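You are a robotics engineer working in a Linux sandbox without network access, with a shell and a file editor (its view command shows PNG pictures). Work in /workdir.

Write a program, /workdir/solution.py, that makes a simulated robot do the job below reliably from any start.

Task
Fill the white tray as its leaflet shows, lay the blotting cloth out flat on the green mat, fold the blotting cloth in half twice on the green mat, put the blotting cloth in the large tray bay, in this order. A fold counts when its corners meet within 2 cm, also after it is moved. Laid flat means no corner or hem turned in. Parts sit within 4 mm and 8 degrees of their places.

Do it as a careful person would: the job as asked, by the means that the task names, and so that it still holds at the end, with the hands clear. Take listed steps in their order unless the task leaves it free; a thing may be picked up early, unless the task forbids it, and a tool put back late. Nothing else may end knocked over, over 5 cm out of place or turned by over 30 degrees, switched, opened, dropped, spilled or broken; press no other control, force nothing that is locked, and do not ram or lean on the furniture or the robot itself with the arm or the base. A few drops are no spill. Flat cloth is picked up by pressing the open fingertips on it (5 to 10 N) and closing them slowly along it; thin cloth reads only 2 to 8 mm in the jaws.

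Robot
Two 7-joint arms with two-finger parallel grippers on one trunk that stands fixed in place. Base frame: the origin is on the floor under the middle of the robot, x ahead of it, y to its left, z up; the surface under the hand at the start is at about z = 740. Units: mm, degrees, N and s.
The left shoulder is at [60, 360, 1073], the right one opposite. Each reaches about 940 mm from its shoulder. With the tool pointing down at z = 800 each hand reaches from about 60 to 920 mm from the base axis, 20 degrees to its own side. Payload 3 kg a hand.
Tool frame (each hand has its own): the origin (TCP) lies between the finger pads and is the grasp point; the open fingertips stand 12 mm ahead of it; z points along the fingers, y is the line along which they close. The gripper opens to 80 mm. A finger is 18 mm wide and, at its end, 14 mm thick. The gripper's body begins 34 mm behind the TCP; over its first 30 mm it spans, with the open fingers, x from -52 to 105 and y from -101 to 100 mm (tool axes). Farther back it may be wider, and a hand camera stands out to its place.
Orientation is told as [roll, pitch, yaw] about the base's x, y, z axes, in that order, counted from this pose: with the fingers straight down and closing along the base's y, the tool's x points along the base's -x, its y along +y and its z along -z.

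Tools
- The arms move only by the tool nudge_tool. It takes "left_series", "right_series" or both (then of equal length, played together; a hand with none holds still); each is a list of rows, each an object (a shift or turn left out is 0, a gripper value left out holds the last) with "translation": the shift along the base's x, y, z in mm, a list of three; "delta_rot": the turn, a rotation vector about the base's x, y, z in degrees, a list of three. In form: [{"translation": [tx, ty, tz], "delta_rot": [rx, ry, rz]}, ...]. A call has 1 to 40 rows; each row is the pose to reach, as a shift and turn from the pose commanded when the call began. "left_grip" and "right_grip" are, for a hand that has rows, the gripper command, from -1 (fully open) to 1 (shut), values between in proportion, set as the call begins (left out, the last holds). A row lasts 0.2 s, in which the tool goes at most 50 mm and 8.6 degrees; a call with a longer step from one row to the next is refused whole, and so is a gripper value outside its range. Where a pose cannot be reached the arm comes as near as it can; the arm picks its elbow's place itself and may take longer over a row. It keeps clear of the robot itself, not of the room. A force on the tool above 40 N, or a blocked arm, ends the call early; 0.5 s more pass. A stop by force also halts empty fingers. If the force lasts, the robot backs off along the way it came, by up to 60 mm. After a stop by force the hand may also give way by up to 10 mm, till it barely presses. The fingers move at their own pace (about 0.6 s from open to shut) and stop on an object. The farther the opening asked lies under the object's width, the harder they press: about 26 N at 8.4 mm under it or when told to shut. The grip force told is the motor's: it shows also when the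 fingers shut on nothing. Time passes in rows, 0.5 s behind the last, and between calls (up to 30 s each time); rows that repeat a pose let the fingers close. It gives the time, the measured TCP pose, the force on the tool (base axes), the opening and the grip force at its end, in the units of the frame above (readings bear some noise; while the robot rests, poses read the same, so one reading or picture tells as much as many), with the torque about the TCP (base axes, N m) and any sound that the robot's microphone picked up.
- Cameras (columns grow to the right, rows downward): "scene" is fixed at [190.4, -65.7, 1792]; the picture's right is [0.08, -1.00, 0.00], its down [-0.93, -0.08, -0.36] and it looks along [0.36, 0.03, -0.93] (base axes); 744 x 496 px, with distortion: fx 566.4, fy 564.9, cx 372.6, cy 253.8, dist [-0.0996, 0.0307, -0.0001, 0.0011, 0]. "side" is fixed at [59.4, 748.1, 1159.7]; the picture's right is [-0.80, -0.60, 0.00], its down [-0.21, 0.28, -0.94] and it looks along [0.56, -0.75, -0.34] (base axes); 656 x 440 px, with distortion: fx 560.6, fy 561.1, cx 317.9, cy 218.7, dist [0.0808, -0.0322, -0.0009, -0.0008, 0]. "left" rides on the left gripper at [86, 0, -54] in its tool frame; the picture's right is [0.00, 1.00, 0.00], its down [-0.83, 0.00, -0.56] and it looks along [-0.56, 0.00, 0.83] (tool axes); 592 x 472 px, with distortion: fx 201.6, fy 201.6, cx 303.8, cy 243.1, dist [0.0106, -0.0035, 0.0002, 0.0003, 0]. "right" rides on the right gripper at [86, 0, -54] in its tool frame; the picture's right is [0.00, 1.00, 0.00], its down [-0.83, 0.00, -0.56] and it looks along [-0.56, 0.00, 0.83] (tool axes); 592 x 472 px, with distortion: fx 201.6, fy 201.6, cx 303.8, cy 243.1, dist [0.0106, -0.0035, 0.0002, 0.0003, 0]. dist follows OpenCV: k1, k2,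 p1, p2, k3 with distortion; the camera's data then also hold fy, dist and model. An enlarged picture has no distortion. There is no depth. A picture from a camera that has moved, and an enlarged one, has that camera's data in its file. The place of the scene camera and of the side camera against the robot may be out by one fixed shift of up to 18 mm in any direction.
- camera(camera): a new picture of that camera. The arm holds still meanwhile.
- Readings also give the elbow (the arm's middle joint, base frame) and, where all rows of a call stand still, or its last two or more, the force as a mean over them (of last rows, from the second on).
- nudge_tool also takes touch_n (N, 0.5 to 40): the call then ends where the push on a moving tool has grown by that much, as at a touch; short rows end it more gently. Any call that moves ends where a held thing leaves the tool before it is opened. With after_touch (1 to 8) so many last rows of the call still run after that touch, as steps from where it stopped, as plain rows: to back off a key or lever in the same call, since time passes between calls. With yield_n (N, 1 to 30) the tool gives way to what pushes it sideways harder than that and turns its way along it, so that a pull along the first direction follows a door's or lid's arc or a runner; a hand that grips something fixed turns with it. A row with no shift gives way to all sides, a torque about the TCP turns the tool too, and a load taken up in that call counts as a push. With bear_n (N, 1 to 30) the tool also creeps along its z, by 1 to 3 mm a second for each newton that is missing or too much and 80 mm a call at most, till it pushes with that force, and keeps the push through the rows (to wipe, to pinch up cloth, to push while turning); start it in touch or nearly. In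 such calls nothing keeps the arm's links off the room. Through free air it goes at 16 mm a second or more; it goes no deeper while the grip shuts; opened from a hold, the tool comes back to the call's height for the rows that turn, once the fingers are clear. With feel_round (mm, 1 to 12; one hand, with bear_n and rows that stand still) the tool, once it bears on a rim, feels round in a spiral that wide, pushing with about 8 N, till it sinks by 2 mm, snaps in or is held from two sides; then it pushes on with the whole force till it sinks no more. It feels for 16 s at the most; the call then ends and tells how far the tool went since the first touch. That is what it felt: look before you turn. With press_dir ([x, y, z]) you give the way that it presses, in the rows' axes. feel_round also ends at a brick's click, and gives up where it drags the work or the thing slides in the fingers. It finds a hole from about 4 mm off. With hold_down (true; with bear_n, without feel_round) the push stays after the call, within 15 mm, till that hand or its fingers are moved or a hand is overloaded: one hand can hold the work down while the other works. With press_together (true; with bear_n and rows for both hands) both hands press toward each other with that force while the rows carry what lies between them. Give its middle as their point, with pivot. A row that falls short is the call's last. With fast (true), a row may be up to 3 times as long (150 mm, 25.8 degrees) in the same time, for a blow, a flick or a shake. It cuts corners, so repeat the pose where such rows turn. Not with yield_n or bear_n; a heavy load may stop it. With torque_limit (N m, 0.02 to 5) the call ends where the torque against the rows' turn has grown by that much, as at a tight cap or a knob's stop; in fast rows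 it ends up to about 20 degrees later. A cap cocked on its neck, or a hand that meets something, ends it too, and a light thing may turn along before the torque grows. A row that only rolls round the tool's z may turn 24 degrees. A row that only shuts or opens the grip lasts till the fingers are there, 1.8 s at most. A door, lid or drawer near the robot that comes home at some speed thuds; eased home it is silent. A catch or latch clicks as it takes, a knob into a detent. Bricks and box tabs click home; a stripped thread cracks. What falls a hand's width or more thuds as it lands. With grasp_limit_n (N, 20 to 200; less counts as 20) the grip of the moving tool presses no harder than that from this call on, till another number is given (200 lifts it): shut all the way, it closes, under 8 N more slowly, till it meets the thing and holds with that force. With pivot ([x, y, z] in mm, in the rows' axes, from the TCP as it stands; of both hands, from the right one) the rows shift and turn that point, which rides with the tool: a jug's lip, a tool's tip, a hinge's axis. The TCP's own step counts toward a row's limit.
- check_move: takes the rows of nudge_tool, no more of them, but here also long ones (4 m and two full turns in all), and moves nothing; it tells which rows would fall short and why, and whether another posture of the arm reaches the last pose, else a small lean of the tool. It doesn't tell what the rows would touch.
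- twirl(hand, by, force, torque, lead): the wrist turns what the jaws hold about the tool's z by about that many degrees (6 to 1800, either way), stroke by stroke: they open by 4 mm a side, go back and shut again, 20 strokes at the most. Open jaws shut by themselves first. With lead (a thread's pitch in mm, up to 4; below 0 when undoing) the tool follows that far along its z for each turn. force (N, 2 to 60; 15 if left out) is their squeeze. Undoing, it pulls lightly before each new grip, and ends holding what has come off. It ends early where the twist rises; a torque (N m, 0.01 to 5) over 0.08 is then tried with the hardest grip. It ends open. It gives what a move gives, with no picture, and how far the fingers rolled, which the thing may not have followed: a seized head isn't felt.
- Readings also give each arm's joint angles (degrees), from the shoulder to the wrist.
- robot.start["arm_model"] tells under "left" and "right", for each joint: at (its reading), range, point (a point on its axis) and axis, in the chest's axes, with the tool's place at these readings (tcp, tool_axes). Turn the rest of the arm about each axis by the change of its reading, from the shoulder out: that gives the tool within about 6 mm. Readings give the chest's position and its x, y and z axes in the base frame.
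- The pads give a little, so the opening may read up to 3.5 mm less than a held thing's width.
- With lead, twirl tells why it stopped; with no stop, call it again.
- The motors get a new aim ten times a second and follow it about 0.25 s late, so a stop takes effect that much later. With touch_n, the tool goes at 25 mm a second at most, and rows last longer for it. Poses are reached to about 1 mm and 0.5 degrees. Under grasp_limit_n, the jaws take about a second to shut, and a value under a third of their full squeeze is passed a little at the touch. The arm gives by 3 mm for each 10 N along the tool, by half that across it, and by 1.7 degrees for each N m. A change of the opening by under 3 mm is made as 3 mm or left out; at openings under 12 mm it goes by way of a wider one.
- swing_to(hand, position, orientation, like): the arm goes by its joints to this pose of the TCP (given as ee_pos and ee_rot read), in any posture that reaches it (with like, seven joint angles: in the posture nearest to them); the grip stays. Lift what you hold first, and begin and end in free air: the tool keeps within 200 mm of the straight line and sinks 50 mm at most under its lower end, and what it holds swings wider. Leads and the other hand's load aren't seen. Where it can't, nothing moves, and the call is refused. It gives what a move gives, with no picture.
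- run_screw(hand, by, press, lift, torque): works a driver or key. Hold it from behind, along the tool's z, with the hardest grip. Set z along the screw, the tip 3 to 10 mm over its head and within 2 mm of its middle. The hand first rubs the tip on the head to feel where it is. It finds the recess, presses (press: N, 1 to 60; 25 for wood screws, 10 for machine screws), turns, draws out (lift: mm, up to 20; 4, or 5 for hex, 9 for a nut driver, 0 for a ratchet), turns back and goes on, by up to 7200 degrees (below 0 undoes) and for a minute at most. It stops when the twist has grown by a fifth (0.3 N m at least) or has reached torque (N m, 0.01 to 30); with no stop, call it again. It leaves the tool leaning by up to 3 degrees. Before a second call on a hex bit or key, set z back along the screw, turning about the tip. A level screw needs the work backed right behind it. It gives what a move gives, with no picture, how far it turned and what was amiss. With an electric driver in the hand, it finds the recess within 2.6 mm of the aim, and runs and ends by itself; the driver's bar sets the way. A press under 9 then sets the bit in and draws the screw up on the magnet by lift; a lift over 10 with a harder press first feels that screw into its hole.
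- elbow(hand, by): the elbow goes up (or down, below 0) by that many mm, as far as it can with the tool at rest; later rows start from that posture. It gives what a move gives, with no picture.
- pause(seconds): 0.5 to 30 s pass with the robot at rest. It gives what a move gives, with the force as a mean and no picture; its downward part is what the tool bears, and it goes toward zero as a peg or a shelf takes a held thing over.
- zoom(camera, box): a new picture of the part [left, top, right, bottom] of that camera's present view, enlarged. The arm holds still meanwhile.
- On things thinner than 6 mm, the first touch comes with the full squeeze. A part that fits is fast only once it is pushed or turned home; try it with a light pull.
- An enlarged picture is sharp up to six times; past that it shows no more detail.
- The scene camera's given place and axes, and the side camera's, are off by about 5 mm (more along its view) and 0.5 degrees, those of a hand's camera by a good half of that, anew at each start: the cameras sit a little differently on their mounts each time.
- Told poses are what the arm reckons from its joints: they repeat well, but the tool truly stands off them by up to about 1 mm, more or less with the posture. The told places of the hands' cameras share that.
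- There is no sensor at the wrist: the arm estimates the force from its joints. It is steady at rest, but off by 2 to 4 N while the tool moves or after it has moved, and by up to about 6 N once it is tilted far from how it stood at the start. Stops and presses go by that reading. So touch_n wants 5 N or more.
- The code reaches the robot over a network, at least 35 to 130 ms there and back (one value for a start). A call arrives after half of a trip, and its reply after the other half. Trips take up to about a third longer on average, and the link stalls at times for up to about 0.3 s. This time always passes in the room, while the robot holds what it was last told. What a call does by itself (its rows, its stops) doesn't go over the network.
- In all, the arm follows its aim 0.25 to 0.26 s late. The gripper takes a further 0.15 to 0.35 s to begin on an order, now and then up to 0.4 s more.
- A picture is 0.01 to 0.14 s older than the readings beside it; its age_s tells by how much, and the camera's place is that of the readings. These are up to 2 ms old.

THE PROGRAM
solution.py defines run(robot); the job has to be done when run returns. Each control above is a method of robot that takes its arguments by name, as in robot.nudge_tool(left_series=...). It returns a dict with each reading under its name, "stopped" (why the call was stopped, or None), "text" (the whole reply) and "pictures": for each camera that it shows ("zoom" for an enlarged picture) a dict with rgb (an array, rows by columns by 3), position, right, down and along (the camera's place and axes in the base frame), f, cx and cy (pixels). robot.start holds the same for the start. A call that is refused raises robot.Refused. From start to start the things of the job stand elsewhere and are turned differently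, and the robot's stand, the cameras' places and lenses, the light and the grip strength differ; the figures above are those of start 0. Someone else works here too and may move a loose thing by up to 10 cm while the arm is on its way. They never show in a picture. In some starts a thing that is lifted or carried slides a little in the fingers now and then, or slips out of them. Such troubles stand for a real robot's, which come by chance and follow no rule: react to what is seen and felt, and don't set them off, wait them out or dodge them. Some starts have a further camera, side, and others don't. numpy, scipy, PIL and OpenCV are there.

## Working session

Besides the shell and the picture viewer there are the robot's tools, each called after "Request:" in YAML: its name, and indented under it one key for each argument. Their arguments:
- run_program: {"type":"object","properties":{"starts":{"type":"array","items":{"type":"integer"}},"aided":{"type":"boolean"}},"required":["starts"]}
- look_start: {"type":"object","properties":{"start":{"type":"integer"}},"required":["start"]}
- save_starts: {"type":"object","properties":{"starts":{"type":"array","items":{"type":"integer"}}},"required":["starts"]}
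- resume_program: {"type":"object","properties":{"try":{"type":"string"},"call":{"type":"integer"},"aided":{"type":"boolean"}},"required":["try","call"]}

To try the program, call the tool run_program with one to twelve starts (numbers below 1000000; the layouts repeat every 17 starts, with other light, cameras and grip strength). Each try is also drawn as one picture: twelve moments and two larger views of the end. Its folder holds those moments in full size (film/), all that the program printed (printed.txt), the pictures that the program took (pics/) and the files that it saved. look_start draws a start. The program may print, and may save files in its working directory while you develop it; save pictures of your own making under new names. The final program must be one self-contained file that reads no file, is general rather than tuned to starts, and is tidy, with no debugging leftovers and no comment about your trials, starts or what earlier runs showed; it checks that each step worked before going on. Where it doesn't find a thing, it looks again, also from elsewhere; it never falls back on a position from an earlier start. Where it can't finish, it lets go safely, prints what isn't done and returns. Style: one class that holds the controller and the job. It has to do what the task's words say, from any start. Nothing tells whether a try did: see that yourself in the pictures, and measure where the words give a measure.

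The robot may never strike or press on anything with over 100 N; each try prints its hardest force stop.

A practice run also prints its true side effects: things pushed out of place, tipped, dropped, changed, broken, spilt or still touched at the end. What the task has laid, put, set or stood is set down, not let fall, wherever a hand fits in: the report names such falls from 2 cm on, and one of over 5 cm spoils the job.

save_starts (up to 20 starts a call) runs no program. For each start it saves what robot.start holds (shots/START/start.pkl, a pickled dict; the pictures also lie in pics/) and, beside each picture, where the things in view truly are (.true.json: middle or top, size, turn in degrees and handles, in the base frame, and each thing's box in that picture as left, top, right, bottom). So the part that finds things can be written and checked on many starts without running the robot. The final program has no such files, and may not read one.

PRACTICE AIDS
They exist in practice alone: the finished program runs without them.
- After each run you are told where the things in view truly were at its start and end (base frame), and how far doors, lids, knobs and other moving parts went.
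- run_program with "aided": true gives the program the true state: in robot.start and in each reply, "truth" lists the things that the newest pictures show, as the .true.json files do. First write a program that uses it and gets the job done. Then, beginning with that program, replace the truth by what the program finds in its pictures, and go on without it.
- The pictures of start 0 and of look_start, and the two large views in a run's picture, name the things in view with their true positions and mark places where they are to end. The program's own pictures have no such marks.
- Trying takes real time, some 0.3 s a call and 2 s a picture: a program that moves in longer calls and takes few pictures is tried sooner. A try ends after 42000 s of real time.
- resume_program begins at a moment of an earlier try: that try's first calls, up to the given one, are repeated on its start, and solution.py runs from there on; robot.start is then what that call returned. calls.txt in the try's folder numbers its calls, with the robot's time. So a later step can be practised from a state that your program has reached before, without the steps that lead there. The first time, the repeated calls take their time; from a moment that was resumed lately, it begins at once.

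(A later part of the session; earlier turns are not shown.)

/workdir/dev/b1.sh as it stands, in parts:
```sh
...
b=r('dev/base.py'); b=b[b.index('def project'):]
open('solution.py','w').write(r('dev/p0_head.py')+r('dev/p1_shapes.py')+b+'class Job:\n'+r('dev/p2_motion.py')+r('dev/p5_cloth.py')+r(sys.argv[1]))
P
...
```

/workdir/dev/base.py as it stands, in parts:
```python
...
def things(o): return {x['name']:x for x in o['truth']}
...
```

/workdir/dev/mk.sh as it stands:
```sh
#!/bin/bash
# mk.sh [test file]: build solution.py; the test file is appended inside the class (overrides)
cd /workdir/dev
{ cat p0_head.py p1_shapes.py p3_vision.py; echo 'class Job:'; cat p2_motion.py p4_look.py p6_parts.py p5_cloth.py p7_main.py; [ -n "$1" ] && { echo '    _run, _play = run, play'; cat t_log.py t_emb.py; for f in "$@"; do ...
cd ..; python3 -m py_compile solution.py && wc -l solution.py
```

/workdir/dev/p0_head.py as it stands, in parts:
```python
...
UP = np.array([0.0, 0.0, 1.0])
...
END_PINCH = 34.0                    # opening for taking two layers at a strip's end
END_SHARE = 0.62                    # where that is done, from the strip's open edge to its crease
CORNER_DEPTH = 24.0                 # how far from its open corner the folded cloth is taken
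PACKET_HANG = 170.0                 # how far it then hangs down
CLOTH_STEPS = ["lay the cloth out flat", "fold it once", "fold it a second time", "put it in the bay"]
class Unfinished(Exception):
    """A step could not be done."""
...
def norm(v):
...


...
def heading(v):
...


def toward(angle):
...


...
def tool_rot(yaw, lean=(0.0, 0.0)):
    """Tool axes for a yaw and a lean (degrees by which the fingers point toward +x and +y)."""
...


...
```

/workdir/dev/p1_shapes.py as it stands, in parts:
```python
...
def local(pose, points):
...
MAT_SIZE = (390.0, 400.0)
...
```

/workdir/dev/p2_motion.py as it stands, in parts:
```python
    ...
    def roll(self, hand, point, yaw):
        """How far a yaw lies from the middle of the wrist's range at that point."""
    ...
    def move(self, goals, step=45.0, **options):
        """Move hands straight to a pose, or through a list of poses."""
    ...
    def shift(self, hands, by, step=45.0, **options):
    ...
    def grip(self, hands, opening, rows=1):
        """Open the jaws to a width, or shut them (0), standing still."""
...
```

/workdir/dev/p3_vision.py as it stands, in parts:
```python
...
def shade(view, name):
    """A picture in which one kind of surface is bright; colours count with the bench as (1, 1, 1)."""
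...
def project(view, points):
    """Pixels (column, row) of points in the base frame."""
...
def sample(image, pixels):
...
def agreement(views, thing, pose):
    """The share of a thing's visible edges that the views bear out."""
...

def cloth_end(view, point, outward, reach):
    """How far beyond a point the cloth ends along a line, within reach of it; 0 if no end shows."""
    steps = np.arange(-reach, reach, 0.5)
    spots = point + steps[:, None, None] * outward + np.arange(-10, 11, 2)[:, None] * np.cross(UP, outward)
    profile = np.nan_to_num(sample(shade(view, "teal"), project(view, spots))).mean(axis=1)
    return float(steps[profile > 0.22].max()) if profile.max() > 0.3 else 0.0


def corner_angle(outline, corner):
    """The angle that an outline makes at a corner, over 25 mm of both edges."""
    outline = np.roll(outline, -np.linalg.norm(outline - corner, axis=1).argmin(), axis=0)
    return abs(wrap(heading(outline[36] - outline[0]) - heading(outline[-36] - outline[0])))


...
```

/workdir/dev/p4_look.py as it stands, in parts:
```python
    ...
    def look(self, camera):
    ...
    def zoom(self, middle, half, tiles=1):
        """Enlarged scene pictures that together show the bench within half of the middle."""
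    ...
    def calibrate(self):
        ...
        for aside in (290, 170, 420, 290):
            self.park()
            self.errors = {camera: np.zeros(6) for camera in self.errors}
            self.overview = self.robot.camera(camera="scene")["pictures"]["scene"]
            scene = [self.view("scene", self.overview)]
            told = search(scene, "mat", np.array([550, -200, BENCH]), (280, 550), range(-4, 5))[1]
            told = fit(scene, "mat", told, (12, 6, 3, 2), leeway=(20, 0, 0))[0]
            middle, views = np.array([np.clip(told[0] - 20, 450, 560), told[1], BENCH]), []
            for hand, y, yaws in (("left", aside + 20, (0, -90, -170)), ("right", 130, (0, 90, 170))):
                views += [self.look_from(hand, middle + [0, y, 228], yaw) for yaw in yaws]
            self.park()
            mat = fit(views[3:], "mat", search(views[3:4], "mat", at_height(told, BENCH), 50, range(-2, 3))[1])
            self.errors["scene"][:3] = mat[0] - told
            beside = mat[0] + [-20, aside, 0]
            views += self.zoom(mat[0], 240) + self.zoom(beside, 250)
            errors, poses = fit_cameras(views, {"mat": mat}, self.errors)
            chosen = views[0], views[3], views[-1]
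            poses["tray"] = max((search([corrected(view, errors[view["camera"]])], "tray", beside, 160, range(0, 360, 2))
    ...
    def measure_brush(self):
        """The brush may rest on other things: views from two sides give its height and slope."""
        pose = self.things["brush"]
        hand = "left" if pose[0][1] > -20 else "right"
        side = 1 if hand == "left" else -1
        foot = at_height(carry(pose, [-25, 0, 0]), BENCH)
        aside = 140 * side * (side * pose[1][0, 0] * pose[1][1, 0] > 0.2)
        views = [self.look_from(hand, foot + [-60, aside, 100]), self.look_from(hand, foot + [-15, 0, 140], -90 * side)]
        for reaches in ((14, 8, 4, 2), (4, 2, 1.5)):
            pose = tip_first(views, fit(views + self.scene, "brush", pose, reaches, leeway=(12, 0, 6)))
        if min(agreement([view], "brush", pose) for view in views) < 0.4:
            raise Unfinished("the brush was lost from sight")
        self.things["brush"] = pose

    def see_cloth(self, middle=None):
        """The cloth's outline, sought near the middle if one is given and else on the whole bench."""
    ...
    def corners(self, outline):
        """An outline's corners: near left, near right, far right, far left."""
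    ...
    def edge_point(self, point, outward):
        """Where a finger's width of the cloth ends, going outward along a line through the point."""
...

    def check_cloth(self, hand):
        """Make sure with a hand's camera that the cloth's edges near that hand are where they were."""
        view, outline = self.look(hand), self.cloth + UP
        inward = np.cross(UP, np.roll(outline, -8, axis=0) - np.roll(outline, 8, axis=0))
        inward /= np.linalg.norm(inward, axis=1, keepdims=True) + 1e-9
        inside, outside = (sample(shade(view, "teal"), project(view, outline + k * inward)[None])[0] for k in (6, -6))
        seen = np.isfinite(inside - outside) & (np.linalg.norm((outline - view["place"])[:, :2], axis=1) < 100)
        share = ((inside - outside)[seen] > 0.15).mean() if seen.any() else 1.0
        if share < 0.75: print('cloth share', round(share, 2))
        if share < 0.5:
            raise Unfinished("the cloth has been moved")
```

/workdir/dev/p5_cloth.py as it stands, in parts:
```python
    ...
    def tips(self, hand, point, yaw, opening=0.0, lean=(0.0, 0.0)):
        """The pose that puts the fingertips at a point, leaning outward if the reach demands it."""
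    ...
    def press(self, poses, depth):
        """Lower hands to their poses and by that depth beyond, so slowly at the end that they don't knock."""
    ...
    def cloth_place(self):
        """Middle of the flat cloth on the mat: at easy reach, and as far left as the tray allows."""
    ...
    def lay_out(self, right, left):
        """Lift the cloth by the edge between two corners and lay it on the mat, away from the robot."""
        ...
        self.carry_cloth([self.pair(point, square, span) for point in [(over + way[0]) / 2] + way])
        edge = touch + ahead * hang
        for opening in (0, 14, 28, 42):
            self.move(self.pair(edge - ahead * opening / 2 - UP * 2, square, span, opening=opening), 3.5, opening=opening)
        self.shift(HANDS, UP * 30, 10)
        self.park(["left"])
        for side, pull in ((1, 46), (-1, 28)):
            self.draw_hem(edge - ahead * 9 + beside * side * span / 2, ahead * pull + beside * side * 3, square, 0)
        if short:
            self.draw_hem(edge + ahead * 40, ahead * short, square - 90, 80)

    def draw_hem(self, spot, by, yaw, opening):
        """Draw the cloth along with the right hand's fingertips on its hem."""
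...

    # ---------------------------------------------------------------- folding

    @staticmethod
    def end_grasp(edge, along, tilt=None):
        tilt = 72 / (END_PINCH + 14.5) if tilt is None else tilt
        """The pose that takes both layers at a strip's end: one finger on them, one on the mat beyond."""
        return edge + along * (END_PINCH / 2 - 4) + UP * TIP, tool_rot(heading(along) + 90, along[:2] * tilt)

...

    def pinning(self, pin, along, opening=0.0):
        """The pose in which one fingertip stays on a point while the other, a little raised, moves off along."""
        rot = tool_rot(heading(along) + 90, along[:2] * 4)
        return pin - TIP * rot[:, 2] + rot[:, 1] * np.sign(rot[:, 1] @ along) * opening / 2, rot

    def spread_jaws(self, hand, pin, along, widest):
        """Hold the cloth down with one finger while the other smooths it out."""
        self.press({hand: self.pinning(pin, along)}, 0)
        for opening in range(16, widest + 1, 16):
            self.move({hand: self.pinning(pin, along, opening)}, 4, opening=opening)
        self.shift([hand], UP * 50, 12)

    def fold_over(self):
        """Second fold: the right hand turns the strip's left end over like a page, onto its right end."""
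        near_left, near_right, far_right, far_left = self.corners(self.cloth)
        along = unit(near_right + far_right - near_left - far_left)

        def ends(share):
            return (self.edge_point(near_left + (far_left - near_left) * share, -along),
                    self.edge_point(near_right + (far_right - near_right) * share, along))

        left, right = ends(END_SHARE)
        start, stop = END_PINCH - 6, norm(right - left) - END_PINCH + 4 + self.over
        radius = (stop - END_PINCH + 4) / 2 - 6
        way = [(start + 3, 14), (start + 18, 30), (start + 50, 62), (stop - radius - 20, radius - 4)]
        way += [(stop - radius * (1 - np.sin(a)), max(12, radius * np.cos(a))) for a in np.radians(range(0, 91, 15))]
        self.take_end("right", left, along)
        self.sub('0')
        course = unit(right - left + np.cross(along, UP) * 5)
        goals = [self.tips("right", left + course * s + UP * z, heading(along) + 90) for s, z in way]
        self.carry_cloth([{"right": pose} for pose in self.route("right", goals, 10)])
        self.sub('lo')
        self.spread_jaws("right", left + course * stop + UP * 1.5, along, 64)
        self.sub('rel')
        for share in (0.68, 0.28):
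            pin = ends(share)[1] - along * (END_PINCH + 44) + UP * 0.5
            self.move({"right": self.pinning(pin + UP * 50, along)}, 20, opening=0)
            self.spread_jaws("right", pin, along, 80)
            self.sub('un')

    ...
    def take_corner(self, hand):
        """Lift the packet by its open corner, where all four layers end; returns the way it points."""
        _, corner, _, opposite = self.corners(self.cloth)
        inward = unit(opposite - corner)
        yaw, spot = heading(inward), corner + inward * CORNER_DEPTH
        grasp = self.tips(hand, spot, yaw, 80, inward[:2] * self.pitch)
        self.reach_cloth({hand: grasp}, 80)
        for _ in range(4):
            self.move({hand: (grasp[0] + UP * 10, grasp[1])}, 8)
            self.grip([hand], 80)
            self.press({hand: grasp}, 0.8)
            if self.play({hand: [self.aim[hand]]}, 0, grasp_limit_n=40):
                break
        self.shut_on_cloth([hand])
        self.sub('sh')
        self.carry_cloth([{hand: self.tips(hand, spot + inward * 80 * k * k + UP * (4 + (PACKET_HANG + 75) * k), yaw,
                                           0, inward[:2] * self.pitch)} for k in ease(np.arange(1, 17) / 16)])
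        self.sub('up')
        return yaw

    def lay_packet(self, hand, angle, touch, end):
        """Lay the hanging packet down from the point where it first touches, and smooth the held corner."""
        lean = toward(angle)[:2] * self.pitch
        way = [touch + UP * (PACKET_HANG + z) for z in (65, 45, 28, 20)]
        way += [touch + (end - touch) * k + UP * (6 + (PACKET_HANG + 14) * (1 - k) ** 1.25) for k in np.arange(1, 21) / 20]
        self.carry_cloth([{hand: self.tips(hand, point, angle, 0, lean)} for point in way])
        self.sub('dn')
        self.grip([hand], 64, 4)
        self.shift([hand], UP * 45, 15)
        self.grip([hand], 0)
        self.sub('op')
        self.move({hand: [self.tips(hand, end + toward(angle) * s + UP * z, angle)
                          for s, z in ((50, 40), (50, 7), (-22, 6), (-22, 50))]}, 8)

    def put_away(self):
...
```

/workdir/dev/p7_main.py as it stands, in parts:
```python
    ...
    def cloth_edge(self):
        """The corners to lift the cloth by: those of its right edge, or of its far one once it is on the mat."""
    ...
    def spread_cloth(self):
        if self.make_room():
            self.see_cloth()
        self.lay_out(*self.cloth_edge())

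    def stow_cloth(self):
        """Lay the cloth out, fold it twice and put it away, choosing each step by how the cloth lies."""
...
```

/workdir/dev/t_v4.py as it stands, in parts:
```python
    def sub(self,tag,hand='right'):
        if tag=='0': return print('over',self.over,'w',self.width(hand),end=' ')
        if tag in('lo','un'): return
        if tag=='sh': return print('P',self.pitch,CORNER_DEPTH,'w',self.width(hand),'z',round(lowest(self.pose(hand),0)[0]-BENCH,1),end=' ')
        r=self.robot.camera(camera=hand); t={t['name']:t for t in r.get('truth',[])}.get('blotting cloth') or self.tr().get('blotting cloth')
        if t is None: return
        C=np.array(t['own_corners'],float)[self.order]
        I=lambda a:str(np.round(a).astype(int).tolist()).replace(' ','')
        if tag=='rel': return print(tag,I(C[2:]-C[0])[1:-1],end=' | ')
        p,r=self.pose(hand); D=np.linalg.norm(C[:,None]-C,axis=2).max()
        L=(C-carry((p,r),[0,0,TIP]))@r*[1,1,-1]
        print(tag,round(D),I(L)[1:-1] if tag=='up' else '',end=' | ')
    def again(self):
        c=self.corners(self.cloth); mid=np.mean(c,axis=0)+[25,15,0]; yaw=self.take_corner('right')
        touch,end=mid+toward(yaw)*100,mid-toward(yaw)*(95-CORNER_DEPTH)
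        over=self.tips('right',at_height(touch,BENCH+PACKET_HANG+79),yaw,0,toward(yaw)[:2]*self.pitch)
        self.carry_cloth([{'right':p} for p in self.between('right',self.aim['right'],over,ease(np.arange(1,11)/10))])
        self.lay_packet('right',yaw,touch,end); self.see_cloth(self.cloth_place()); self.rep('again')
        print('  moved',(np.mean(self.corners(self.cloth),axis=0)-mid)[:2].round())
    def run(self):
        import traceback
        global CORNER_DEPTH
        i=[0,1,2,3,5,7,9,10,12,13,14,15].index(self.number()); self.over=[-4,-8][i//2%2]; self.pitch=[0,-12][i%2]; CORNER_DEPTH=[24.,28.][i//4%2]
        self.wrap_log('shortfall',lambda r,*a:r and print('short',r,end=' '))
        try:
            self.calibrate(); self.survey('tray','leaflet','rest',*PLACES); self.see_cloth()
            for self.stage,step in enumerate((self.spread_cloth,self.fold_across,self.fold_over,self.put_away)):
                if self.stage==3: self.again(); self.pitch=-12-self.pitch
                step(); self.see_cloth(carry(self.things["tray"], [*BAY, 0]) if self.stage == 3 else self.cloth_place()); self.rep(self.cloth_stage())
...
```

```bash
cd /workdir; cp -r dev /tmp/dev_ctx11_start; python3 - <<'E'
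import re
def sub(f,a,b,n=1):
    s=open(f).read(); assert s.count(a)>=1,(f,a); open(f,'w').write(s.replace(a,b) if n==0 else s.replace(a,b,n))
# calibration: a second place for the right hand
sub('dev/p4_look.py','''            for hand, y, yaws in (("left", aside + 20, (0, -90, -170)), ("right", 130, (0, 90, 170))):
''','''            for hand, y, yaws in (("left", aside + 20, (0, -90, -170)), ("right", 130, (0, 170, 90)), ("right", -120, (90,))):
''')
sub('dev/p4_look.py','''        if min(agreement([view], "brush", pose) for view in views) < 0.4:''','''        if sum(agreement([view], "brush", pose) for view in views) < 0.75:''')
s=open('dev/p4_look.py').read()
i=s.index('    def check_cloth')
s=s[:i]+'''    def cloth_rim(self, view):
        """How strongly a view shows cloth just inside and just outside the outline last seen."""
        outline = self.cloth + UP
        inward = np.cross(UP, np.roll(outline, -8, axis=0) - np.roll(outline, 8, axis=0))
        inward /= np.linalg.norm(inward, axis=1, keepdims=True) + 1e-9
        return (sample(shade(view, "teal"), project(view, outline + k * inward)[None])[0] for k in (6, -6))

    def check_cloth(self, hand):
        """Make sure that the cloth's edges are where they were: those near a hand, or else those seen from above."""
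        view = self.look(hand)
        inside, outside = self.cloth_rim(view)
        near = np.isfinite(inside - outside) & (np.linalg.norm((self.cloth - view["place"])[:, :2], axis=1) < 100)
        if near.any() and ((inside - outside)[near] > 0.15).mean() > 0.6:
            return
        inside, outside = self.cloth_rim(self.zoom(self.cloth.mean(axis=0), 210)[0])
        print('rim', round(((inside > 0.5) & (outside < 0.5)).mean(), 2), round((outside > 0.5).mean(), 2))
        if ((inside > 0.5) & (outside < 0.5)).mean() < 0.15 or (outside > 0.5).mean() > 0.03:
            raise Unfinished("the cloth has been moved")
'''
open('dev/p4_look.py','w').write(s)
s=open('dev/p3_vision.py').read()
i=s.index('def cloth_end'); j=s.index('def corner_angle'); open('dev/p3_vision.py','w').write(s[:i]+s[j:])
f='dev/p5_cloth.py'
sub(f,'''        if short:
            self.draw_hem(edge + ahead * 40, ahead * short, square - 90, 80)
''','')
sub(f,'''    # ---------------------------------------------------------------- folding

    @staticmethod
    def end_grasp(edge, along, tilt=None):
        tilt = 72 / (END_PINCH + 14.5) if tilt is None else tilt
''','''    def draw_onto_mat(self):
        """Draw the laid cloth away from the robot until its near edge lies well on the mat."""
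        mat = self.things["mat"]
        for _ in range(3):
            lack = -MAT_SIZE[0] / 2 - local(mat, self.see_cloth(self.cloth_place()))[:, 0].min()
            if lack < -6:
                return
            hem = self.edge_point(np.mean(self.corners(self.cloth), axis=0), mat[1][:, 0])
            self.draw_hem(hem - mat[1][:, 0] * 10, mat[1][:, 0] * (lack + 25), heading(mat[1][:, 0]), 80)

    # ---------------------------------------------------------------- folding

    @staticmethod
    def end_grasp(edge, along, tilt=END_TILT):
''')
sub(f,'''        tilt = 72 / (END_PINCH + 14.5)
        self.reach''','''        tilt = END_TILT
        self.reach''')
sub(f,'''    def pinning(self, pin, along, opening=0.0):
        """The pose in which one fingertip stays on a point while the other, a little raised, moves off along."""
        rot = tool_rot(heading(along) + 90, along[:2] * 4)
''','''    def pinning(self, hand, pin, along, opening=0.0):
        """The pose in which one fingertip stays on a point while the other, a little raised, moves off along."""
        yaw = min(heading(along) + np.array([90, -90]), key=lambda yaw: abs(self.roll(hand, pin, yaw)))
        rot = tool_rot(yaw, along[:2] * 4)
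''')
sub(f,'''        self.press({hand: self.pinning(pin, along)}, 0)
        for opening in range(16, widest + 1, 16):
            self.move({hand: self.pinning(pin, along, opening)}, 4, opening=opening)''','''        self.press({hand: self.pinning(hand, pin, along)}, 0)
        for opening in range(16, widest + 1, 16):
            self.move({hand: self.pinning(hand, pin, along, opening)}, 4, opening=opening)''')
sub(f,'self.pinning(pin + UP * 50, along)','self.pinning("right", pin + UP * 50, along)')
sub(f,'self.pitch','CORNER_PITCH',0)
sub(f,'''        self.move({hand: [self.tips(hand, end + toward(angle) * s + UP * z, angle)
                          for s, z in ((50, 40), (50, 7), (-22, 6), (-22, 50))]}, 8)
''','''        if self.mode == 'A':
            pin = end + toward(angle) * 30 + UP
            self.move({hand: self.pinning(hand, pin + UP * 50, -toward(angle))}, 20)
            self.spread_jaws(hand, pin, -toward(angle), 64)
        else:
            for s in (16, -8):
                self.move({hand: self.tips(hand, end + toward(angle) * s + UP * 35, angle)}, 20, opening=0)
                self.press({hand: self.tips(hand, end + toward(angle) * s + UP * 3, angle)}, 0)
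                self.grip([hand], 40, 3)
                self.shift([hand], UP * 35, 12)
''')
sub('dev/p0_head.py','''END_SHARE = 0.62 ''','''END_TILT = 1.5                      # tilt that sets one finger on them and the other on the mat
END_SHARE = 0.62 ''')
sub('dev/p0_head.py','''CORNER_DEPTH = 24.0                 # how far from its open corner the folded cloth is taken
''','''CORNER_DEPTH = 26.0                 # how far from its open corner the folded cloth is taken
CORNER_PITCH = -12.0                # lean of the hand there, so that the fingertips slide on their edges
''')
sub('dev/p7_main.py','''        self.lay_out(*self.cloth_edge())
''','''        self.lay_out(*self.cloth_edge())
        self.draw_onto_mat()
''')
s=open('dev/t_v4.py').read()
s=s.replace("self.pitch,CORNER_DEPTH","self.mode").replace("*self.pitch","*CORNER_PITCH").replace("        global CORNER_DEPTH\n","")
s=s.replace("self.over=[-4,-8][i//2%2]; self.pitch=[0,-12][i%2]; CORNER_DEPTH=[24.,28.][i//4%2]","self.over=[-9,-12][i//2%2]; self.mode='AB'[i%2]")
s=s.replace("self.pitch=-12-self.pitch","self.mode='AB'[self.mode=='A']")
open('dev/t_v5.py','w').write(s)
E
grep -n "pitch" dev/t_v5.py | cut -c1-120; python3 - <<'E'
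import numpy as np
# roll margin of the fold-2 yaw choice: along = -y -> yaws 0 and 180
for x,y in ((450,-330),(600,-200),(480,-500),(430,-450),(560,-100)):
    az=np.degrees(np.arctan2(y+360,x-60)); print(x,y,[(yaw,round((yaw-az-45+180)%360-180)) for yaw in (0,180)])
E
```

```text
450 -330 [(0, -49), (180, 131)]
600 -200 [(0, -62), (180, 118)]
480 -500 [(0, -27), (180, 153)]
430 -450 [(0, -31), (180, 149)]
560 -100 [(0, -72), (180, 108)]
```

```bash
cd /workdir
bash dev/mk.sh dev/t_rep.py dev/t_key.py dev/t_v5.py
```

```text
1620 solution.py
```

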